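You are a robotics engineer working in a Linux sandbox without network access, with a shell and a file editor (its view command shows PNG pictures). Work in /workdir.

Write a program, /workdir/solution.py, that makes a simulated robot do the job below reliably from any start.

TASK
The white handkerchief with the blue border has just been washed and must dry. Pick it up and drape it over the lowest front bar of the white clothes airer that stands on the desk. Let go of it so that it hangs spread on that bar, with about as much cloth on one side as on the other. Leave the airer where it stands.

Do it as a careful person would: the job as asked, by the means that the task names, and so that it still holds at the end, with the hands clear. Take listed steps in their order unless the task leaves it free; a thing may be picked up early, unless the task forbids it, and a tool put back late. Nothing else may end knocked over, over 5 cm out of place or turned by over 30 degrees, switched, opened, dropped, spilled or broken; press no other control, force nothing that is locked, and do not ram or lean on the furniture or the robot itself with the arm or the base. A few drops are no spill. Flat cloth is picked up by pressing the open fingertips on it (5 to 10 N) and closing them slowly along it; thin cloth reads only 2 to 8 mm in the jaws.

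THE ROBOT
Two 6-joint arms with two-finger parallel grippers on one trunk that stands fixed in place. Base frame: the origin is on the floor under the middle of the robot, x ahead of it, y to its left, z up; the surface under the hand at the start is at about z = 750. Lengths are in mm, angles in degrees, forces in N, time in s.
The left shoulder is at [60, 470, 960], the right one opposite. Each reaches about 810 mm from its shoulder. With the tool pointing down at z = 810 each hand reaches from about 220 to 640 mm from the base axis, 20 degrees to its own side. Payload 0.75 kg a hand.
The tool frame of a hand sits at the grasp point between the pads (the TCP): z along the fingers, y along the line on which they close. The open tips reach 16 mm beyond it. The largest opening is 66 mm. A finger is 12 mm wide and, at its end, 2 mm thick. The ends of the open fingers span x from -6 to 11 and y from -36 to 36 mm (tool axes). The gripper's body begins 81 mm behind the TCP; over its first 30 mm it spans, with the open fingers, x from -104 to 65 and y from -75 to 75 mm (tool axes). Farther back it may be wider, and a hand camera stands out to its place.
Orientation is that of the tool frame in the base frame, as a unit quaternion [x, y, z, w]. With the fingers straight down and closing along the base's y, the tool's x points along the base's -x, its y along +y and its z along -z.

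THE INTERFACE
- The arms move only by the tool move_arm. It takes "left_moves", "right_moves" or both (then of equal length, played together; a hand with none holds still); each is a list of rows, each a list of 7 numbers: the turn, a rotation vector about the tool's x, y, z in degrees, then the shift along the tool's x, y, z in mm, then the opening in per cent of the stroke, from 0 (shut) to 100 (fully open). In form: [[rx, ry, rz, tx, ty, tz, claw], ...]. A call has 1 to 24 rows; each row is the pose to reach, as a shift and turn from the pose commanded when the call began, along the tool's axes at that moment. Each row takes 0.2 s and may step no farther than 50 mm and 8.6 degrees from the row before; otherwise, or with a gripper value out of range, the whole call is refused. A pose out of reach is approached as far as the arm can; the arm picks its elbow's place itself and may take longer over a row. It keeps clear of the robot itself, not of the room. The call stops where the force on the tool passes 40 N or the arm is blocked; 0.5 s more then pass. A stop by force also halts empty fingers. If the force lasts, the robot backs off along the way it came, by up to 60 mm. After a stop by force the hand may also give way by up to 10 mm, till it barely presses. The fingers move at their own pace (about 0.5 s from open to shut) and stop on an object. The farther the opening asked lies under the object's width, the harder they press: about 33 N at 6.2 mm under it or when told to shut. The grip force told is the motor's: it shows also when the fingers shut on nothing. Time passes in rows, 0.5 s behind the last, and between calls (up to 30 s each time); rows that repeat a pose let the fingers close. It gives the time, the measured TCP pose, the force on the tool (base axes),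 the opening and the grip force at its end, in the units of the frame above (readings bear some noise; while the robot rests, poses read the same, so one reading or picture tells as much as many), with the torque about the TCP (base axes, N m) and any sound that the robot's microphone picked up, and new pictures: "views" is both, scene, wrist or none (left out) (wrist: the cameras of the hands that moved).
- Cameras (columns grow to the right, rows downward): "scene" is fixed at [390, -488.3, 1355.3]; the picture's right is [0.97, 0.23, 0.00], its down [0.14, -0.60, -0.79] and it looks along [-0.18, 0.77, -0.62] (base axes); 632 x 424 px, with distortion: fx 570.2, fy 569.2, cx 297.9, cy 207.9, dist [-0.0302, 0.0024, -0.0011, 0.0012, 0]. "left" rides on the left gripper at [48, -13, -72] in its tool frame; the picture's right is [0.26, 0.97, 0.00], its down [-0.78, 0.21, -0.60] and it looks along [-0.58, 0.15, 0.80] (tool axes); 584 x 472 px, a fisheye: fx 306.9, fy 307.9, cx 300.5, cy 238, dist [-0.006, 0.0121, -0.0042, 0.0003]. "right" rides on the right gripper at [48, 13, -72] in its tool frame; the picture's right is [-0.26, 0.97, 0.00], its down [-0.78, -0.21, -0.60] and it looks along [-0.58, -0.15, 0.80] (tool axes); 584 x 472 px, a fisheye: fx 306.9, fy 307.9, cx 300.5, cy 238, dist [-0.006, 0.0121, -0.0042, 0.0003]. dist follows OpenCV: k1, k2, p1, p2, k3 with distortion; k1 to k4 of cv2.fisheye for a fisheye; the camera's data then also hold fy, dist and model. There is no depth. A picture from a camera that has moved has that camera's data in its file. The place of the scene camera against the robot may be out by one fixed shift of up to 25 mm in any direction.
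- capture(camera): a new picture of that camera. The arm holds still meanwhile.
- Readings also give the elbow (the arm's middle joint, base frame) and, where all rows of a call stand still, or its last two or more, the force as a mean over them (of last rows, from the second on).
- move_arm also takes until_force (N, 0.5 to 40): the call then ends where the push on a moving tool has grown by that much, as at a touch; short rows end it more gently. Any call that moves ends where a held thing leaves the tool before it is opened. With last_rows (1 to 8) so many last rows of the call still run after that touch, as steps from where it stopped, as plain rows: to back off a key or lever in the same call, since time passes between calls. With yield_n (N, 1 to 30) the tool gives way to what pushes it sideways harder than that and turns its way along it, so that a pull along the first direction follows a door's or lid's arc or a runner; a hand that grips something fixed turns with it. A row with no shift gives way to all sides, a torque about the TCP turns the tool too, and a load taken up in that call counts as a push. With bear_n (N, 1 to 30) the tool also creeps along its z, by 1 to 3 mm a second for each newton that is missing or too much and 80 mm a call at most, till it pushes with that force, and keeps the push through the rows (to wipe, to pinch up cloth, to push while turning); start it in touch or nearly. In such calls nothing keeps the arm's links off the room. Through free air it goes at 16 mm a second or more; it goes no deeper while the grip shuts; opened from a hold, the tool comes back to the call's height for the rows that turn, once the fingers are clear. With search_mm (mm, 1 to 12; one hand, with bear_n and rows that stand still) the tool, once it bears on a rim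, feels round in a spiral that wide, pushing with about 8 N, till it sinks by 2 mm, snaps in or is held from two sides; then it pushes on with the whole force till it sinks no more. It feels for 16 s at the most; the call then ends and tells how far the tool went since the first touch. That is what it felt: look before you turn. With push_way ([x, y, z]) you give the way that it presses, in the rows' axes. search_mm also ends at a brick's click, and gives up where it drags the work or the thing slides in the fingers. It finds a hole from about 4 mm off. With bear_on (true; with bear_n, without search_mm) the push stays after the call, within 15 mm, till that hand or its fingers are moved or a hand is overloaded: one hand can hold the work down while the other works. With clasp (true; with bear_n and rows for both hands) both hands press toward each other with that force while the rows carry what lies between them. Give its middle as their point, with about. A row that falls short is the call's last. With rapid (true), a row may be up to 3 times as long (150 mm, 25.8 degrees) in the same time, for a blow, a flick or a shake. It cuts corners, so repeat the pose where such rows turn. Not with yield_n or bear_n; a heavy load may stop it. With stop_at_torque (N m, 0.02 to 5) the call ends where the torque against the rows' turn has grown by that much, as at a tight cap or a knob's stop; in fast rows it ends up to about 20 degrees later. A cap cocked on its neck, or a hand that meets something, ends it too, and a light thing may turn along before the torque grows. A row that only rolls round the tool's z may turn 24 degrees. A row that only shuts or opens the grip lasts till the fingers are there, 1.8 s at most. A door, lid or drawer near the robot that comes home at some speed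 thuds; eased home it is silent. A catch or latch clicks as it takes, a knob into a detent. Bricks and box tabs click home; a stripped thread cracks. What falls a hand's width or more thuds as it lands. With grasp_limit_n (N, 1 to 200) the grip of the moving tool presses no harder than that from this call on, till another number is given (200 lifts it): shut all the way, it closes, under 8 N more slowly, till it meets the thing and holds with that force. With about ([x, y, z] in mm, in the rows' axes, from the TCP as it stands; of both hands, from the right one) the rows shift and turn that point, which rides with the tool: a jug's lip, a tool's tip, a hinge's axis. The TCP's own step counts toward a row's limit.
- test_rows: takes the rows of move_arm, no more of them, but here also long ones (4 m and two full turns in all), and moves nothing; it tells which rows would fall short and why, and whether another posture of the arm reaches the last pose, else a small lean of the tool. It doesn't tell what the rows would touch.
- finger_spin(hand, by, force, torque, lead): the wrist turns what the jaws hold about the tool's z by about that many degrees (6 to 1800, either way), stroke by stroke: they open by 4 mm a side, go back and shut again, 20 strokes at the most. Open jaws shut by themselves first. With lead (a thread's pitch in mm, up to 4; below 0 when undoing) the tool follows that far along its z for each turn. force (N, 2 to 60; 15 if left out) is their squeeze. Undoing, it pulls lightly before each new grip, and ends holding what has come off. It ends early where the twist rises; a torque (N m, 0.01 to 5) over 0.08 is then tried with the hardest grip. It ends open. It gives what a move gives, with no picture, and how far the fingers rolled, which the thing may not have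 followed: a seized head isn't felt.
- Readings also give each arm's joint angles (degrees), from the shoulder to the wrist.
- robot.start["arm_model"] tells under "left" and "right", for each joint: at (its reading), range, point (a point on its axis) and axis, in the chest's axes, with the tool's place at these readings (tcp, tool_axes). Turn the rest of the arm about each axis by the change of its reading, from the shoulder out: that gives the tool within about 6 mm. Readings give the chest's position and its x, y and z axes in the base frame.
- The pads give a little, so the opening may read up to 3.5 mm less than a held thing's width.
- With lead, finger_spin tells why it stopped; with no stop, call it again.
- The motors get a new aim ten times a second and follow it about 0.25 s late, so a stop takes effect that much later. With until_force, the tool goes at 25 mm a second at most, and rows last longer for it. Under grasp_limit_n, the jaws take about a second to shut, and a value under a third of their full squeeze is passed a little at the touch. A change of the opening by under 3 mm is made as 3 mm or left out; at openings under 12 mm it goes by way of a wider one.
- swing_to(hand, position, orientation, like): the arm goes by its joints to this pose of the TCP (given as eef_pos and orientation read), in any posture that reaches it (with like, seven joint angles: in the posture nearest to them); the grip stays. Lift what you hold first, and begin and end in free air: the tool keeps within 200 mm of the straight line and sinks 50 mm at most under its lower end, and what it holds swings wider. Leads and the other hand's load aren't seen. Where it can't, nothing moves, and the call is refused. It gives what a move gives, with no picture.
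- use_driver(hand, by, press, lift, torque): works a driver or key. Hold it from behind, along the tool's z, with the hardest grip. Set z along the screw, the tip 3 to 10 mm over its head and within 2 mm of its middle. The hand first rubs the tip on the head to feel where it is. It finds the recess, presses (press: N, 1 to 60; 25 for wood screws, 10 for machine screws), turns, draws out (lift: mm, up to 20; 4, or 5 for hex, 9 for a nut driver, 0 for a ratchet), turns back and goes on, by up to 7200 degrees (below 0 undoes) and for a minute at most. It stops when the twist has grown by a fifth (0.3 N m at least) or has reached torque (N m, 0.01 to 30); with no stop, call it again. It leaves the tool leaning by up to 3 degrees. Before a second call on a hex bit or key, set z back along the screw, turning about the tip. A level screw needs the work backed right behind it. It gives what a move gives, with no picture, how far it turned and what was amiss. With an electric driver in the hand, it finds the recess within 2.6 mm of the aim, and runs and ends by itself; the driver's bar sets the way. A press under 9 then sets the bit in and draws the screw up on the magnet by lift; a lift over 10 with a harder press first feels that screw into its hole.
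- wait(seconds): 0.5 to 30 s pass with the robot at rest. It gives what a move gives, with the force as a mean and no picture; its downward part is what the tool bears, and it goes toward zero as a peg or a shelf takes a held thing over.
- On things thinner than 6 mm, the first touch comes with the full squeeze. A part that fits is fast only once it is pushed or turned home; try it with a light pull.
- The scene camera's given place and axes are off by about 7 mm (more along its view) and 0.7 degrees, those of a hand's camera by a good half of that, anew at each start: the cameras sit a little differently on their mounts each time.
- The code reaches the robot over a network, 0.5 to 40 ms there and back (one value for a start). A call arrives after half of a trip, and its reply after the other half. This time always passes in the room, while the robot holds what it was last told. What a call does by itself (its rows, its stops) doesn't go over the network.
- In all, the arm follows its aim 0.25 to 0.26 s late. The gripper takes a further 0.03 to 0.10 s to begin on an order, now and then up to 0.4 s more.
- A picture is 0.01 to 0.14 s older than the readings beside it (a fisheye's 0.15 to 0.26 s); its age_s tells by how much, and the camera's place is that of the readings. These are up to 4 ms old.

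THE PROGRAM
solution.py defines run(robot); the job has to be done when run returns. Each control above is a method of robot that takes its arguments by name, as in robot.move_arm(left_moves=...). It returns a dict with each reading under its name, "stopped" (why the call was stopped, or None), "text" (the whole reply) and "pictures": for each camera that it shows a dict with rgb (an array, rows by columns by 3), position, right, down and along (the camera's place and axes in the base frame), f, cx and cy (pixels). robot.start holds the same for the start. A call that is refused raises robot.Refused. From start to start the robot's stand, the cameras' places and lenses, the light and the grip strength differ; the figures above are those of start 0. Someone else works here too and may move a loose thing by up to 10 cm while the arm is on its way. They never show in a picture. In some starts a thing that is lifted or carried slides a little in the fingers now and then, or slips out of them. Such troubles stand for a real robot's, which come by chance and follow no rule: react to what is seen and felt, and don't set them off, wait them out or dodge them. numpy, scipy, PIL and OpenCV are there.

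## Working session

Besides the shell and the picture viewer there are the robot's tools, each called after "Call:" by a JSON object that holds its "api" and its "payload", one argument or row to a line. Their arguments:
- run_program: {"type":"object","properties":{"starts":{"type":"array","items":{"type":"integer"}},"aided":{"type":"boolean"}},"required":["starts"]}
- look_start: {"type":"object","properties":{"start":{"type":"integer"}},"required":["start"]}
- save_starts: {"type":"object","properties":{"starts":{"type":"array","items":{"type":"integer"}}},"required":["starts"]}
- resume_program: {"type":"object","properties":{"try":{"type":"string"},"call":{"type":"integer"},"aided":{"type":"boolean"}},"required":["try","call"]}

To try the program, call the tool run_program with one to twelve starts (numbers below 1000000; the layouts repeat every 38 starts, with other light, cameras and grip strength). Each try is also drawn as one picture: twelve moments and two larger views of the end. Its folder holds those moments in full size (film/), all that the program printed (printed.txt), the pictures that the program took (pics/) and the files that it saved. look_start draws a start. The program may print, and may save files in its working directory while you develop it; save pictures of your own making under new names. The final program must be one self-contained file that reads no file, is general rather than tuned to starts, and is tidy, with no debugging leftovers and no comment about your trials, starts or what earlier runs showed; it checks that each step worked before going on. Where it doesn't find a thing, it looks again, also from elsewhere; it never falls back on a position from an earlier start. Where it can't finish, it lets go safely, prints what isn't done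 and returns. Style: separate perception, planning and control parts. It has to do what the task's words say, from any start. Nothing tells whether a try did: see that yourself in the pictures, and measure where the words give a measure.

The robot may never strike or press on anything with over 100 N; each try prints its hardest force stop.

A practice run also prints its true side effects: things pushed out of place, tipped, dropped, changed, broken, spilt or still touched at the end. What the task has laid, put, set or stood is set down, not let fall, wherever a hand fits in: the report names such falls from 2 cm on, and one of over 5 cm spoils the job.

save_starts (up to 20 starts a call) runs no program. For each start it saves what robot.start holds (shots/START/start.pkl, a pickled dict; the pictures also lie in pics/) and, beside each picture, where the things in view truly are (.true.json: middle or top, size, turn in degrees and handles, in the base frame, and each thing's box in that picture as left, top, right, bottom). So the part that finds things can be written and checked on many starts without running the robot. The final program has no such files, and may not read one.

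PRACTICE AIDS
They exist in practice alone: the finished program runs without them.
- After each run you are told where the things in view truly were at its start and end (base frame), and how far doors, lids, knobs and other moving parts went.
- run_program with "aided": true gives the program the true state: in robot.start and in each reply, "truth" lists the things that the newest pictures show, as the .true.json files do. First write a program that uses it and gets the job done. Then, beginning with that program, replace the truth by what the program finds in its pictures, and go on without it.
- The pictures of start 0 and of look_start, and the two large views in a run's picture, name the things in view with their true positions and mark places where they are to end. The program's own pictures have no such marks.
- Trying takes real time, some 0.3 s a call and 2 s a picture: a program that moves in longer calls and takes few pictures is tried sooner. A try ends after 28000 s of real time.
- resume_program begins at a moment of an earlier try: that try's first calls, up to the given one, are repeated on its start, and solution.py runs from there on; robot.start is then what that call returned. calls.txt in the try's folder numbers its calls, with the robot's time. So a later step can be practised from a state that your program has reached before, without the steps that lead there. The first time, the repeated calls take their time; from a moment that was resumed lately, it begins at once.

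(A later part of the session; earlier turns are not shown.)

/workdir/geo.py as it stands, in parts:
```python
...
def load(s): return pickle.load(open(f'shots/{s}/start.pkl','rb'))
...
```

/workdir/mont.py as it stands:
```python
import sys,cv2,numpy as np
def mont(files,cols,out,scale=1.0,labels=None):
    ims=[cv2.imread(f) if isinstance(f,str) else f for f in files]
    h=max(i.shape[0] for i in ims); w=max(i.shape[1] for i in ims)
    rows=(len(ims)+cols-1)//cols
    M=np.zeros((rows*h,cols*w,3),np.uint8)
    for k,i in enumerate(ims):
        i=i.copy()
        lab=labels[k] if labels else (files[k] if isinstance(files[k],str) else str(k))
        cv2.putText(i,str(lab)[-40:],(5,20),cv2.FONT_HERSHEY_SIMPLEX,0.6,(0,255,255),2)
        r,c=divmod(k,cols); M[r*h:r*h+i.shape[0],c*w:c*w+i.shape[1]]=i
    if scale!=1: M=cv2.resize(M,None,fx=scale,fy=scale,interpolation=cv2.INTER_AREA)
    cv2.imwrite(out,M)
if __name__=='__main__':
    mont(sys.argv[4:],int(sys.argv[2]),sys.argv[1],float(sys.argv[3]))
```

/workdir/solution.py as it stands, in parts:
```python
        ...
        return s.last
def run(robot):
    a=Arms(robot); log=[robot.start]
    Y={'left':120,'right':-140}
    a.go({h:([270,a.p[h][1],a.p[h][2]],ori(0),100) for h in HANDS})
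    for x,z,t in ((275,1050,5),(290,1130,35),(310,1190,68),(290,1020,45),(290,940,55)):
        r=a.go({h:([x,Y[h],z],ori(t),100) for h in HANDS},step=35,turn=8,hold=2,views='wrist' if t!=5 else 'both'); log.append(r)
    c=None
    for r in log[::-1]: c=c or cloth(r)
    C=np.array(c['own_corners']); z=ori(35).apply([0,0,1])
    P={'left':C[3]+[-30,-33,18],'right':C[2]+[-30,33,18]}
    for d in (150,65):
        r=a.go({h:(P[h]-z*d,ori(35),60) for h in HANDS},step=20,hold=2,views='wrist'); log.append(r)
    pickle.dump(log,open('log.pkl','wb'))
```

Call:
{"api": "run_program", "payload": {
  "starts": [6,8,9,10,11,12,13,15,16,17,18,19],
  "aided": true
}}

```text
start 6: the program crashed; ended at 10 s after 6 calls; force stops 0; side effects: none; picture: runs/014_start6/film.png
truly, at the start (base frame, mm): white handkerchief middle [292.0, 1.0, 750.0], its own corners [[142.0, 143.0, 721.0], [147.0, -157.0, 742.0], [451.0, -142.0, 751.0], [428.0, 168.0, 751.0]], 93% lying open; blue check shirt middle [602.0, 417.0, 767.0], its own corners (two of the hem, then the upper outer ends) [[647.0, 238.0, 761.0], [792.0, 469.0, 753.0], [679.0, 543.0, 754.0], [498.0, 288.0, 751.0]], the middle of its top edge [708.0, 352.0, 751.0], 32% lying open
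truly, at the end (base frame, mm): white handkerchief middle [292.0, 1.0, 750.0], its own corners [[142.0, 143.0, 721.0], [147.0, -157.0, 742.0], [451.0, -142.0, 751.0], [428.0, 168.0, 751.0]], 93% lying open
Traceback (most recent call last):
  File "solution.py", line 44, in run
    for r in log[::-1]: c=c or cloth(r)
                               ^^^^^
NameError: name 'cloth' is not defined

start 8: the program crashed; ended at 10 s after 6 calls; force stops 0; side effects: none; picture: runs/014_start8/film.png
truly, at the start (base frame, mm): white handkerchief middle [292.0, -49.0, 750.0], its own corners [[142.0, 93.0, 721.0], [147.0, -207.0, 742.0], [451.0, -192.0, 751.0], [428.0, 118.0, 751.0]], 93% lying open
truly, at the end (base frame, mm): white handkerchief middle [292.0, -49.0, 750.0], its own corners [[142.0, 93.0, 721.0], [147.0, -207.0, 742.0], [451.0, -192.0, 751.0], [428.0, 118.0, 751.0]], 93% lying open; blue check shirt middle [602.0, 367.0, 767.0], its own corners (two of the hem, then the upper outer ends) [[647.0, 188.0, 761.0], [792.0, 419.0, 753.0], [679.0, 493.0, 754.0], [498.0, 238.0, 751.0]], the middle of its top edge [708.0, 302.0, 751.0], 32% lying open
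Traceback (most recent call last):
  File "solution.py", line 44, in run
    for r in log[::-1]: c=c or cloth(r)
                               ^^^^^
NameError: name 'cloth' is not defined

start 9: the program crashed; ended at 10 s after 6 calls; force stops 0; side effects: none; picture: runs/014_start9/film.png
truly, at the start (base frame, mm): white handkerchief middle [292.0, 1.0, 750.0], its own corners [[142.0, 143.0, 721.0], [147.0, -157.0, 742.0], [451.0, -142.0, 751.0], [428.0, 168.0, 751.0]], 93% lying open; spray bottle middle [680.0, -435.0, 885.0], turned -70.0 degrees; blue check shirt middle [602.0, 417.0, 767.0], its own corners (two of the hem, then the upper outer ends) [[647.0, 238.0, 761.0], [792.0, 469.0, 753.0], [679.0, 543.0, 754.0], [498.0, 288.0, 751.0]], the middle of its top edge [708.0, 352.0, 751.0], 32% lying open
truly, at the end (base frame, mm): white handkerchief middle [292.0, 1.0, 750.0], its own corners [[142.0, 143.0, 721.0], [147.0, -157.0, 742.0], [451.0, -142.0, 751.0], [428.0, 168.0, 751.0]], 93% lying open
Traceback (most recent call last):
  File "solution.py", line 44, in run
    for r in log[::-1]: c=c or cloth(r)
                               ^^^^^
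NameError: name 'cloth' is not defined

start 10: the program crashed; ended at 10 s after 6 calls; force stops 0; side effects: none; picture: runs/014_start10/film.png
truly, at the start (base frame, mm): white handkerchief middle [242.0, -49.0, 750.0], its own corners [[92.0, 93.0, 721.0], [97.0, -207.0, 742.0], [401.0, -192.0, 751.0], [378.0, 118.0, 751.0]], 93% lying open; clothes airer middle [595.0, -120.0, 1399.0], turned -90.0 degrees
truly, at the end (base frame, mm): white handkerchief middle [242.0, -49.0, 750.0], its own corners [[92.0, 93.0, 721.0], [97.0, -207.0, 742.0], [401.0, -192.0, 751.0], [378.0, 118.0, 751.0]], 93% lying open; blue check shirt middle [552.0, 367.0, 767.0], its own corners (two of the hem, then the upper outer ends) [[597.0, 188.0, 761.0], [742.0, 419.0, 753.0], [629.0, 493.0, 754.0], [448.0, 238.0, 751.0]], the middle of its top edge [658.0, 302.0, 751.0], 32% lying open
Traceback (most recent call last):
  File "solution.py", line 44, in run
    for r in log[::-1]: c=c or cloth(r)
                               ^^^^^
NameError: name 'cloth' is not defined

start 11: the program crashed; ended at 10 s after 6 calls; force stops 0; side effects: none; picture: runs/014_start11/film.png
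truly, at the start (base frame, mm): white handkerchief middle [292.0, -49.0, 750.0], its own corners [[142.0, 93.0, 721.0], [147.0, -207.0, 742.0], [451.0, -192.0, 751.0], [428.0, 118.0, 751.0]], 93% lying open; blue check shirt middle [602.0, 367.0, 767.0], its own corners (two of the hem, then the upper outer ends) [[647.0, 188.0, 761.0], [792.0, 419.0, 753.0], [679.0, 493.0, 754.0], [498.0, 238.0, 751.0]], the middle of its top edge [708.0, 302.0, 751.0], 32% lying open
truly, at the end (base frame, mm): white handkerchief middle [292.0, -49.0, 750.0], its own corners [[142.0, 93.0, 721.0], [147.0, -207.0, 742.0], [451.0, -192.0, 751.0], [428.0, 118.0, 751.0]], 93% lying open; blue check shirt middle [602.0, 367.0, 767.0], its own corners (two of the hem, then the upper outer ends) [[647.0, 188.0, 761.0], [792.0, 419.0, 753.0], [679.0, 493.0, 754.0], [498.0, 238.0, 751.0]], the middle of its top edge [708.0, 302.0, 751.0], 32% lying open
Traceback (most recent call last):
  File "solution.py", line 44, in run
    for r in log[::-1]: c=c or cloth(r)
                               ^^^^^
NameError: name 'cloth' is not defined

start 12: the program crashed; ended at 10 s after 6 calls; force stops 0; side effects: none; picture: runs/014_start12/film.png
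truly, at the start (base frame, mm): white handkerchief middle [292.0, 1.0, 750.0], its own corners [[142.0, 143.0, 721.0], [147.0, -157.0, 742.0], [451.0, -142.0, 751.0], [428.0, 168.0, 751.0]], 93% lying open; spray bottle trigger middle [667.0, -401.0, 975.0], turned to -0.0 degrees (shut 0.0, open 20.0)
truly, at the end (base frame, mm): white handkerchief middle [292.0, 1.0, 750.0], its own corners [[142.0, 143.0, 721.0], [147.0, -157.0, 742.0], [451.0, -142.0, 751.0], [428.0, 168.0, 751.0]], 93% lying open
truly, parts that move: spray bottle trigger turns from 0 (shut) to 20 (open) degrees: -0 at the start, -0 to -0 on the way, -0 at the end
Traceback (most recent call last):
  File "solution.py", line 44, in run
    for r in log[::-1]: c=c or cloth(r)
                               ^^^^^
NameError: name 'cloth' is not defined

start 13: the program crashed; ended at 10 s after 6 calls; force stops 0; side effects: none; picture: runs/014_start13/film.png
truly, at the start (base frame, mm): white handkerchief middle [242.0, -49.0, 750.0], its own corners [[92.0, 93.0, 721.0], [97.0, -207.0, 742.0], [401.0, -192.0, 751.0], [378.0, 118.0, 751.0]], 93% lying open; spray bottle middle [630.0, -485.0, 885.0], turned -70.0 degrees; iron heat dial middle [465.0, -610.0, 834.0], turned to 0.0 degrees (shut 0.0, open 270.0); iron middle [465.0, -595.0, 831.0], turned -90.0 degrees; silicone iron rest middle [465.0, -590.0, 752.0], turned -90.0 degrees
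truly, at the end (base frame, mm): white handkerchief middle [242.0, -49.0, 750.0], its own corners [[92.0, 93.0, 721.0], [97.0, -207.0, 742.0], [401.0, -192.0, 751.0], [378.0, 118.0, 751.0]], 93% lying open; blue check shirt middle [552.0, 367.0, 767.0], its own corners (two of the hem, then the upper outer ends) [[597.0, 188.0, 761.0], [742.0, 419.0, 753.0], [629.0, 493.0, 754.0], [448.0, 238.0, 751.0]], the middle of its top edge [658.0, 302.0, 751.0], 32% lying open; spray bottle trigger middle [617.0, -451.0, 975.0], turned to -0.0 degrees (shut 0.0, open 20.0)
truly, parts that move: iron heat dial turns from 0 (shut) to 270 (open) degrees: 0 at the start, 0 to 0 on the way, 0 at the end; spray bottle trigger turns from 0 (shut) to 20 (open) degrees: -0 at the start, -0 to -0 on the way, -0 at the end
Traceback (most recent call last):
  File "solution.py", line 44, in run
    for r in log[::-1]: c=c or cloth(r)
                               ^^^^^
NameError: name 'cloth' is not defined

start 15: the program crashed; ended at 10 s after 6 calls; force stops 0; side effects: none; picture: runs/014_start15/film.png
truly, at the start (base frame, mm): white handkerchief middle [292.0, 1.0, 750.0], its own corners [[142.0, 143.0, 721.0], [147.0, -157.0, 742.0], [451.0, -142.0, 751.0], [428.0, 168.0, 751.0]], 93% lying open; spray bottle trigger middle [667.0, -401.0, 975.0], turned to -0.0 degrees (shut 0.0, open 20.0)
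truly, at the end (base frame, mm): white handkerchief middle [292.0, 1.0, 750.0], its own corners [[142.0, 143.0, 721.0], [147.0, -157.0, 742.0], [451.0, -142.0, 751.0], [428.0, 168.0, 751.0]], 93% lying open
truly, parts that move: spray bottle trigger turns from 0 (shut) to 20 (open) degrees: -0 at the start, -0 to -0 on the way, -0 at the end
Traceback (most recent call last):
  File "solution.py", line 44, in run
    for r in log[::-1]: c=c or cloth(r)
                               ^^^^^
NameError: name 'cloth' is not defined

start 16: the program crashed; ended at 10 s after 6 calls; force stops 0; side effects: none; picture: runs/014_start16/film.png
truly, at the start (base frame, mm): white handkerchief middle [242.0, -49.0, 750.0], its own corners [[92.0, 93.0, 721.0], [97.0, -207.0, 742.0], [401.0, -192.0, 751.0], [378.0, 118.0, 751.0]], 93% lying open; blue check shirt middle [552.0, 367.0, 767.0], its own corners (two of the hem, then the upper outer ends) [[597.0, 188.0, 761.0], [742.0, 419.0, 753.0], [629.0, 493.0, 754.0], [448.0, 238.0, 751.0]], the middle of its top edge [658.0, 302.0, 751.0], 32% lying open; spray bottle trigger middle [617.0, -451.0, 975.0], turned to -0.0 degrees (shut 0.0, open 20.0); clothes airer middle [595.0, -120.0, 1399.0], turned -90.0 degrees
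truly, at the end (base frame, mm): white handkerchief middle [242.0, -49.0, 750.0], its own corners [[92.0, 93.0, 721.0], [97.0, -207.0, 742.0], [401.0, -192.0, 751.0], [378.0, 118.0, 751.0]], 93% lying open; blue check shirt middle [552.0, 367.0, 767.0], its own corners (two of the hem, then the upper outer ends) [[597.0, 188.0, 761.0], [742.0, 419.0, 753.0], [629.0, 493.0, 754.0], [448.0, 238.0, 751.0]], the middle of its top edge [658.0, 302.0, 751.0], 32% lying open; spray bottle trigger middle [617.0, -451.0, 975.0], turned to -0.0 degrees (shut 0.0, open 20.0)
truly, parts that move: spray bottle trigger turns from 0 (shut) to 20 (open) degrees: -0 at the start, -0 to -0 on the way, -0 at the end
Traceback (most recent call last):
  File "solution.py", line 44, in run
    for r in log[::-1]: c=c or cloth(r)
                               ^^^^^
NameError: name 'cloth' is not defined

start 17: the program crashed; ended at 10 s after 6 calls; force stops 0; side effects: none; picture: runs/014_start17/film.png
truly, at the start (base frame, mm): white handkerchief middle [292.0, -49.0, 750.0], its own corners [[142.0, 93.0, 721.0], [147.0, -207.0, 742.0], [451.0, -192.0, 751.0], [428.0, 118.0, 751.0]], 93% lying open; spray bottle trigger middle [667.0, -451.0, 975.0], turned to -0.0 degrees (shut 0.0, open 20.0); spray bottle middle [680.0, -485.0, 885.0], turned -70.0 degrees; iron heat dial middle [515.0, -610.0, 834.0], turned to 0.0 degrees (shut 0.0, open 270.0)
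truly, at the end (base frame, mm): white handkerchief middle [292.0, -49.0, 750.0], its own corners [[142.0, 93.0, 721.0], [147.0, -207.0, 742.0], [451.0, -192.0, 751.0], [428.0, 118.0, 751.0]], 93% lying open
truly, parts that move: spray bottle trigger turns from 0 (shut) to 20 (open) degrees: -0 at the start, -0 to -0 on the way, -0 at the end; iron heat dial turns from 0 (shut) to 270 (open) degrees: 0 at the start, 0 to 0 on the way, 0 at the end
Traceback (most recent call last):
  File "solution.py", line 44, in run
    for r in log[::-1]: c=c or cloth(r)
                               ^^^^^
NameError: name 'cloth' is not defined

start 18: the program crashed; ended at 9 s after 6 calls; force stops 0; side effects: none; picture: runs/014_start18/film.png
truly, at the start (base frame, mm): white handkerchief middle [292.0, 1.0, 750.0], its own corners [[142.0, 143.0, 721.0], [147.0, -157.0, 742.0], [451.0, -142.0, 751.0], [428.0, 168.0, 751.0]], 93% lying open
truly, at the end (base frame, mm): white handkerchief middle [292.0, 1.0, 750.0], its own corners [[142.0, 143.0, 721.0], [147.0, -157.0, 742.0], [451.0, -142.0, 751.0], [428.0, 168.0, 751.0]], 93% lying open
Traceback (most recent call last):
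  File "solution.py", line 44, in run
    for r in log[::-1]: c=c or cloth(r)
                               ^^^^^
NameError: name 'cloth' is not defined

start 19: the program crashed; ended at 10 s after 6 calls; force stops 0; side effects: none; picture: runs/014_start19/film.png
truly, at the start (base frame, mm): white handkerchief middle [242.0, -49.0, 750.0], its own corners [[92.0, 93.0, 721.0], [97.0, -207.0, 742.0], [401.0, -192.0, 751.0], [378.0, 118.0, 751.0]], 93% lying open; spray bottle trigger middle [617.0, -451.0, 975.0], turned to -0.0 degrees (shut 0.0, open 20.0); spray bottle middle [630.0, -485.0, 885.0], turned -70.0 degrees; blue check shirt middle [552.0, 367.0, 767.0], its own corners (two of the hem, then the upper outer ends) [[597.0, 188.0, 761.0], [742.0, 419.0, 753.0], [629.0, 493.0, 754.0], [448.0, 238.0, 751.0]], the middle of its top edge [658.0, 302.0, 751.0], 32% lying open; iron heat dial middle [465.0, -610.0, 834.0], turned to 0.0 degrees (shut 0.0, open 270.0)
truly, at the end (base frame, mm): white handkerchief middle [242.0, -49.0, 750.0], its own corners [[92.0, 93.0, 721.0], [97.0, -207.0, 742.0], [401.0, -192.0, 751.0], [378.0, 118.0, 751.0]], 93% lying open; blue check shirt middle [552.0, 367.0, 767.0], its own corners (two of the hem, then the upper outer ends) [[597.0, 188.0, 761.0], [742.0, 419.0, 753.0], [629.0, 493.0, 754.0], [448.0, 238.0, 751.0]], the middle of its top edge [658.0, 302.0, 751.0], 32% lying open; spray bottle trigger middle [617.0, -451.0, 975.0], turned to -0.0 degrees (shut 0.0, open 20.0)
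truly, parts that move: spray bottle trigger turns from 0 (shut) to 20 (open) degrees: -0 at the start, -0 to -0 on the way, -0 at the end; iron heat dial turns from 0 (shut) to 270 (open) degrees: 0 at the start, 0 to 0 on the way, 0 at the end
Traceback (most recent call last):
  File "solution.py", line 44, in run
    for r in log[::-1]: c=c or cloth(r)
                               ^^^^^
NameError: name 'cloth' is not defined
```

```bash
cd /workdir && python3 - <<'E'
s=open('solution.py').read()
s=open('head.py').read()+s[s.index('def run(robot)'):]
open('solution.py','w').write(s)
E
python3 -m pyflakes solution.py 2>/dev/null | head; rm -rf runs/014_*; nproc; free -g | head -2
```

```text
2
               total        used        free      shared  buff/cache   available
Mem:               3           0           3           0           0           3
```

Call:
{"api": "run_program", "payload": {
  "starts": [6,8,9,10,11,12,13,15,16,17,18,19],
  "aided": true
}}

```text
start 6: the program ran to its end; ended at 14 s after 8 calls; force stops 0; side effects: none; picture: runs/015_start6/film.png
truly, at the start (base frame, mm): white handkerchief middle [292.0, 1.0, 750.0], its own corners [[142.0, 143.0, 721.0], [147.0, -157.0, 742.0], [451.0, -142.0, 751.0], [428.0, 168.0, 751.0]], 93% lying open; blue check shirt middle [602.0, 417.0, 767.0], its own corners (two of the hem, then the upper outer ends) [[647.0, 238.0, 761.0], [792.0, 469.0, 753.0], [679.0, 543.0, 754.0], [498.0, 288.0, 751.0]], the middle of its top edge [708.0, 352.0, 751.0], 32% lying open
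truly, at the end (base frame, mm): white handkerchief middle [292.0, 1.0, 750.0], its own corners [[142.0, 143.0, 721.0], [147.0, -157.0, 742.0], [451.0, -142.0, 751.0], [428.0, 168.0, 751.0]], 93% lying open; blue check shirt middle [602.0, 417.0, 767.0], its own corners (two of the hem, then the upper outer ends) [[647.0, 238.0, 761.0], [792.0, 469.0, 753.0], [679.0, 543.0, 754.0], [498.0, 288.0, 751.0]], the middle of its top edge [708.0, 352.0, 751.0], 32% lying open; spray bottle trigger middle [667.0, -401.0, 975.0], turned to -0.0 degrees (shut 0.0, open 20.0); spray bottle middle [680.0, -435.0, 885.0], turned -70.0 degrees
truly, parts that move: spray bottle trigger turns from 0 (shut) to 20 (open) degrees: -0 at the start, -0 to -0 on the way, -0 at the end

start 8: the program ran to its end; ended at 13 s after 8 calls; force stops 0; side effects: none; picture: runs/015_start8/film.png
truly, at the start (base frame, mm): white handkerchief middle [292.0, -49.0, 750.0], its own corners [[142.0, 93.0, 721.0], [147.0, -207.0, 742.0], [451.0, -192.0, 751.0], [428.0, 118.0, 751.0]], 93% lying open
truly, at the end (base frame, mm): white handkerchief middle [292.0, -49.0, 750.0], its own corners [[142.0, 93.0, 721.0], [147.0, -207.0, 742.0], [451.0, -192.0, 751.0], [428.0, 118.0, 751.0]], 93% lying open; blue check shirt middle [602.0, 367.0, 767.0], its own corners (two of the hem, then the upper outer ends) [[647.0, 188.0, 761.0], [792.0, 419.0, 753.0], [679.0, 493.0, 754.0], [498.0, 238.0, 751.0]], the middle of its top edge [708.0, 302.0, 751.0], 32% lying open

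start 9: the program ran to its end; ended at 14 s after 8 calls; force stops 0; side effects: none; picture: runs/015_start9/film.png
truly, at the start (base frame, mm): white handkerchief middle [292.0, 1.0, 750.0], its own corners [[142.0, 143.0, 721.0], [147.0, -157.0, 742.0], [451.0, -142.0, 751.0], [428.0, 168.0, 751.0]], 93% lying open; spray bottle middle [680.0, -435.0, 885.0], turned -70.0 degrees; blue check shirt middle [602.0, 417.0, 767.0], its own corners (two of the hem, then the upper outer ends) [[647.0, 238.0, 761.0], [792.0, 469.0, 753.0], [679.0, 543.0, 754.0], [498.0, 288.0, 751.0]], the middle of its top edge [708.0, 352.0, 751.0], 32% lying open
truly, at the end (base frame, mm): white handkerchief middle [292.0, 1.0, 750.0], its own corners [[142.0, 143.0, 721.0], [147.0, -157.0, 742.0], [451.0, -142.0, 751.0], [428.0, 168.0, 751.0]], 93% lying open; blue check shirt middle [602.0, 417.0, 767.0], its own corners (two of the hem, then the upper outer ends) [[647.0, 238.0, 761.0], [792.0, 469.0, 753.0], [679.0, 543.0, 754.0], [498.0, 288.0, 751.0]], the middle of its top edge [708.0, 352.0, 751.0], 32% lying open; spray bottle trigger middle [667.0, -401.0, 975.0], turned to -0.0 degrees (shut 0.0, open 20.0); spray bottle middle [680.0, -435.0, 885.0], turned -70.0 degrees
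truly, parts that move: spray bottle trigger turns from 0 (shut) to 20 (open) degrees: -0 at the start, -0 to -0 on the way, -0 at the end

start 10: the program ran to its end; ended at 13 s after 8 calls; force stops 0; side effects: none; picture: runs/015_start10/film.png
truly, at the start (base frame, mm): white handkerchief middle [242.0, -49.0, 750.0], its own corners [[92.0, 93.0, 721.0], [97.0, -207.0, 742.0], [401.0, -192.0, 751.0], [378.0, 118.0, 751.0]], 93% lying open; clothes airer middle [595.0, -120.0, 1399.0], turned -90.0 degrees
truly, at the end (base frame, mm): white handkerchief middle [242.0, -49.0, 750.0], its own corners [[92.0, 93.0, 721.0], [97.0, -207.0, 742.0], [401.0, -192.0, 751.0], [378.0, 118.0, 751.0]], 93% lying open; blue check shirt middle [552.0, 367.0, 767.0], its own corners (two of the hem, then the upper outer ends) [[597.0, 188.0, 761.0], [742.0, 419.0, 753.0], [629.0, 493.0, 754.0], [448.0, 238.0, 751.0]], the middle of its top edge [658.0, 302.0, 751.0], 32% lying open; spray bottle middle [630.0, -485.0, 885.0], turned -70.0 degrees

start 11: the program ran to its end; ended at 14 s after 8 calls; force stops 0; side effects: none; picture: runs/015_start11/film.png
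truly, at the start (base frame, mm): white handkerchief middle [292.0, -49.0, 750.0], its own corners [[142.0, 93.0, 721.0], [147.0, -207.0, 742.0], [451.0, -192.0, 751.0], [428.0, 118.0, 751.0]], 93% lying open; blue check shirt middle [602.0, 367.0, 767.0], its own corners (two of the hem, then the upper outer ends) [[647.0, 188.0, 761.0], [792.0, 419.0, 753.0], [679.0, 493.0, 754.0], [498.0, 238.0, 751.0]], the middle of its top edge [708.0, 302.0, 751.0], 32% lying open
truly, at the end (base frame, mm): white handkerchief middle [292.0, -49.0, 750.0], its own corners [[142.0, 93.0, 721.0], [147.0, -207.0, 742.0], [451.0, -192.0, 751.0], [428.0, 118.0, 751.0]], 93% lying open; blue check shirt middle [602.0, 367.0, 767.0], its own corners (two of the hem, then the upper outer ends) [[647.0, 188.0, 761.0], [792.0, 419.0, 753.0], [679.0, 493.0, 754.0], [498.0, 238.0, 751.0]], the middle of its top edge [708.0, 302.0, 751.0], 32% lying open

start 12: the program ran to its end; ended at 14 s after 8 calls; force stops 0; side effects: none; picture: runs/015_start12/film.png
truly, at the start (base frame, mm): white handkerchief middle [292.0, 1.0, 750.0], its own corners [[142.0, 143.0, 721.0], [147.0, -157.0, 742.0], [451.0, -142.0, 751.0], [428.0, 168.0, 751.0]], 93% lying open; spray bottle trigger middle [667.0, -401.0, 975.0], turned to -0.0 degrees (shut 0.0, open 20.0)
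truly, at the end (base frame, mm): white handkerchief middle [292.0, 1.0, 750.0], its own corners [[142.0, 143.0, 721.0], [147.0, -157.0, 742.0], [451.0, -142.0, 751.0], [428.0, 168.0, 751.0]], 93% lying open; blue check shirt middle [602.0, 417.0, 767.0], its own corners (two of the hem, then the upper outer ends) [[647.0, 238.0, 761.0], [792.0, 469.0, 753.0], [679.0, 543.0, 754.0], [498.0, 288.0, 751.0]], the middle of its top edge [708.0, 352.0, 751.0], 32% lying open
truly, parts that move: spray bottle trigger turns from 0 (shut) to 20 (open) degrees: -0 at the start, -0 to -0 on the way, -0 at the end

start 13: the program ran to its end; ended at 14 s after 8 calls; force stops 0; side effects: none; picture: runs/015_start13/film.png
truly, at the start (base frame, mm): white handkerchief middle [242.0, -49.0, 750.0], its own corners [[92.0, 93.0, 721.0], [97.0, -207.0, 742.0], [401.0, -192.0, 751.0], [378.0, 118.0, 751.0]], 93% lying open; spray bottle middle [630.0, -485.0, 885.0], turned -70.0 degrees; iron heat dial middle [465.0, -610.0, 834.0], turned to 0.0 degrees (shut 0.0, open 270.0); iron middle [465.0, -595.0, 831.0], turned -90.0 degrees; silicone iron rest middle [465.0, -590.0, 752.0], turned -90.0 degrees
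truly, at the end (base frame, mm): white handkerchief middle [242.0, -49.0, 750.0], its own corners [[92.0, 93.0, 721.0], [97.0, -207.0, 742.0], [401.0, -192.0, 751.0], [378.0, 118.0, 751.0]], 93% lying open; blue check shirt middle [552.0, 367.0, 767.0], its own corners (two of the hem, then the upper outer ends) [[597.0, 188.0, 761.0], [742.0, 419.0, 753.0], [629.0, 493.0, 754.0], [448.0, 238.0, 751.0]], the middle of its top edge [658.0, 302.0, 751.0], 32% lying open; spray bottle trigger middle [617.0, -451.0, 975.0], turned to -0.0 degrees (shut 0.0, open 20.0); spray bottle middle [630.0, -485.0, 885.0], turned -70.0 degrees
truly, parts that move: iron heat dial turns from 0 (shut) to 270 (open) degrees: 0 at the start, 0 to 0 on the way, 0 at the end; spray bottle trigger turns from 0 (shut) to 20 (open) degrees: -0 at the start, -0 to -0 on the way, -0 at the end

start 15: the program ran to its end; ended at 13 s after 8 calls; force stops 0; side effects: none; picture: runs/015_start15/film.png
truly, at the start (base frame, mm): white handkerchief middle [292.0, 1.0, 750.0], its own corners [[142.0, 143.0, 721.0], [147.0, -157.0, 742.0], [451.0, -142.0, 751.0], [428.0, 168.0, 751.0]], 93% lying open; spray bottle trigger middle [667.0, -401.0, 975.0], turned to -0.0 degrees (shut 0.0, open 20.0)
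truly, at the end (base frame, mm): white handkerchief middle [292.0, 1.0, 750.0], its own corners [[142.0, 143.0, 721.0], [147.0, -157.0, 742.0], [451.0, -142.0, 751.0], [428.0, 168.0, 751.0]], 93% lying open; blue check shirt middle [602.0, 417.0, 767.0], its own corners (two of the hem, then the upper outer ends) [[647.0, 238.0, 761.0], [792.0, 469.0, 753.0], [679.0, 543.0, 754.0], [498.0, 288.0, 751.0]], the middle of its top edge [708.0, 352.0, 751.0], 32% lying open; spray bottle middle [680.0, -435.0, 885.0], turned -70.0 degrees
truly, parts that move: spray bottle trigger turns from 0 (shut) to 20 (open) degrees: -0 at the start, -0 to -0 on the way, -0 at the end

start 16: the program ran to its end; ended at 14 s after 8 calls; force stops 0; side effects: none; picture: runs/015_start16/film.png
truly, at the start (base frame, mm): white handkerchief middle [242.0, -49.0, 750.0], its own corners [[92.0, 93.0, 721.0], [97.0, -207.0, 742.0], [401.0, -192.0, 751.0], [378.0, 118.0, 751.0]], 93% lying open; blue check shirt middle [552.0, 367.0, 767.0], its own corners (two of the hem, then the upper outer ends) [[597.0, 188.0, 761.0], [742.0, 419.0, 753.0], [629.0, 493.0, 754.0], [448.0, 238.0, 751.0]], the middle of its top edge [658.0, 302.0, 751.0], 32% lying open; spray bottle trigger middle [617.0, -451.0, 975.0], turned to -0.0 degrees (shut 0.0, open 20.0); clothes airer middle [595.0, -120.0, 1399.0], turned -90.0 degrees
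truly, at the end (base frame, mm): white handkerchief middle [242.0, -49.0, 750.0], its own corners [[92.0, 93.0, 721.0], [97.0, -207.0, 742.0], [401.0, -192.0, 751.0], [378.0, 118.0, 751.0]], 93% lying open; blue check shirt middle [552.0, 367.0, 767.0], its own corners (two of the hem, then the upper outer ends) [[597.0, 188.0, 761.0], [742.0, 419.0, 753.0], [629.0, 493.0, 754.0], [448.0, 238.0, 751.0]], the middle of its top edge [658.0, 302.0, 751.0], 32% lying open; spray bottle trigger middle [617.0, -451.0, 975.0], turned to -0.0 degrees (shut 0.0, open 20.0); spray bottle middle [630.0, -485.0, 885.0], turned -70.0 degrees
truly, parts that move: spray bottle trigger turns from 0 (shut) to 20 (open) degrees: -0 at the start, -0 to -0 on the way, -0 at the end

start 17: the program ran to its end; ended at 14 s after 8 calls; force stops 0; side effects: none; picture: runs/015_start17/film.png
truly, at the start (base frame, mm): white handkerchief middle [292.0, -49.0, 750.0], its own corners [[142.0, 93.0, 721.0], [147.0, -207.0, 742.0], [451.0, -192.0, 751.0], [428.0, 118.0, 751.0]], 93% lying open; spray bottle trigger middle [667.0, -451.0, 975.0], turned to -0.0 degrees (shut 0.0, open 20.0); spray bottle middle [680.0, -485.0, 885.0], turned -70.0 degrees; iron heat dial middle [515.0, -610.0, 834.0], turned to 0.0 degrees (shut 0.0, open 270.0)
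truly, at the end (base frame, mm): white handkerchief middle [292.0, -49.0, 750.0], its own corners [[142.0, 93.0, 721.0], [147.0, -207.0, 742.0], [451.0, -192.0, 751.0], [428.0, 118.0, 751.0]], 93% lying open; blue check shirt middle [601.0, 367.0, 767.0], its own corners (two of the hem, then the upper outer ends) [[647.0, 188.0, 761.0], [792.0, 419.0, 753.0], [679.0, 493.0, 754.0], [498.0, 239.0, 751.0]], the middle of its top edge [708.0, 302.0, 751.0], 32% lying open
truly, parts that move: spray bottle trigger turns from 0 (shut) to 20 (open) degrees: -0 at the start, -0 to -0 on the way, -0 at the end; iron heat dial turns from 0 (shut) to 270 (open) degrees: 0 at the start, 0 to 0 on the way, 0 at the end

start 18: the program ran to its end; ended at 13 s after 8 calls; force stops 0; side effects: none; picture: runs/015_start18/film.png
truly, at the start (base frame, mm): white handkerchief middle [292.0, 1.0, 750.0], its own corners [[142.0, 143.0, 721.0], [147.0, -157.0, 742.0], [451.0, -142.0, 751.0], [428.0, 168.0, 751.0]], 93% lying open
truly, at the end (base frame, mm): white handkerchief middle [292.0, 1.0, 750.0], its own corners [[142.0, 143.0, 721.0], [147.0, -157.0, 742.0], [451.0, -142.0, 751.0], [428.0, 168.0, 751.0]], 93% lying open; blue check shirt middle [602.0, 417.0, 767.0], its own corners (two of the hem, then the upper outer ends) [[647.0, 238.0, 761.0], [792.0, 469.0, 753.0], [679.0, 543.0, 754.0], [498.0, 288.0, 751.0]], the middle of its top edge [708.0, 352.0, 751.0], 32% lying open; spray bottle trigger middle [667.0, -401.0, 975.0], turned to -0.0 degrees (shut 0.0, open 20.0)
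truly, parts that move: spray bottle trigger turns from 0 (shut) to 20 (open) degrees: -0 at the start, -0 to -0 on the way, -0 at the end

start 19: the program ran to its end; ended at 14 s after 8 calls; force stops 0; side effects: none; picture: runs/015_start19/film.png
truly, at the start (base frame, mm): white handkerchief middle [242.0, -49.0, 750.0], its own corners [[92.0, 93.0, 721.0], [97.0, -207.0, 742.0], [401.0, -192.0, 751.0], [378.0, 118.0, 751.0]], 93% lying open; spray bottle trigger middle [617.0, -451.0, 975.0], turned to -0.0 degrees (shut 0.0, open 20.0); spray bottle middle [630.0, -485.0, 885.0], turned -70.0 degrees; blue check shirt middle [552.0, 367.0, 767.0], its own corners (two of the hem, then the upper outer ends) [[597.0, 188.0, 761.0], [742.0, 419.0, 753.0], [629.0, 493.0, 754.0], [448.0, 238.0, 751.0]], the middle of its top edge [658.0, 302.0, 751.0], 32% lying open; iron heat dial middle [465.0, -610.0, 834.0], turned to 0.0 degrees (shut 0.0, open 270.0)
truly, at the end (base frame, mm): white handkerchief middle [242.0, -49.0, 750.0], its own corners [[92.0, 93.0, 721.0], [97.0, -207.0, 742.0], [401.0, -192.0, 751.0], [378.0, 118.0, 751.0]], 93% lying open; blue check shirt middle [552.0, 367.0, 767.0], its own corners (two of the hem, then the upper outer ends) [[597.0, 188.0, 761.0], [742.0, 419.0, 753.0], [629.0, 493.0, 754.0], [448.0, 238.0, 751.0]], the middle of its top edge [658.0, 302.0, 751.0], 32% lying open; spray bottle middle [630.0, -485.0, 885.0], turned -70.0 degrees; silicone iron rest middle [465.0, -590.0, 752.0], turned -90.0 degrees
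truly, parts that move: spray bottle trigger turns from 0 (shut) to 20 (open) degrees: -0 at the start, -0 to -0 on the way, -0 at the end; iron heat dial turns from 0 (shut) to 270 (open) degrees: 0 at the start, 0 to 0 on the way, 0 at the end
```

```bash
cd /workdir && python3 - <<'E'
import pickle, numpy as np
from mont import mont
ims=[]
log=pickle.load(open('runs/015_start10/log.pkl','rb'))
for h in ('left','right'):
    for r in log[1:]: ims.append(r['pictures'][h]['rgb'][:,:,::-1].copy())
mont(ims,7,'tmp/m1.png',0.48)
print({k:(v if k!='rgb' else 0) for k,v in log[1]['pictures']['left'].items()})
ims=[]
for s in [6, 8, 9, 10, 11, 12, 13, 15, 16, 17, 18, 19]:
    log=pickle.load(open(f'runs/015_start{s}/log.pkl','rb'))
    for h in ('left','right'): ims.append(log[1]['pictures'][h]['rgb'][:,:,::-1].copy())
mont(ims,6,'tmp/m2.png',0.5)
E
```

```text
{'position': array([ 221.7,  103.6, 1111.8]), 'right': array([-0.2545,  0.967 , -0.0059]), 'down': array([0.7284, 0.1957, 0.6566]), 'along': array([ 0.6362,  0.1627, -0.7542]), 'f': 306.9, 'cx': 300.5, 'cy': 238.0, 'fy': 307.9, 'dist': array([-0.006 ,  0.0121, -0.0042,  0.0003]), 'model': 'fisheye', 'age_s': 0.228, 'rgb': 0}
```

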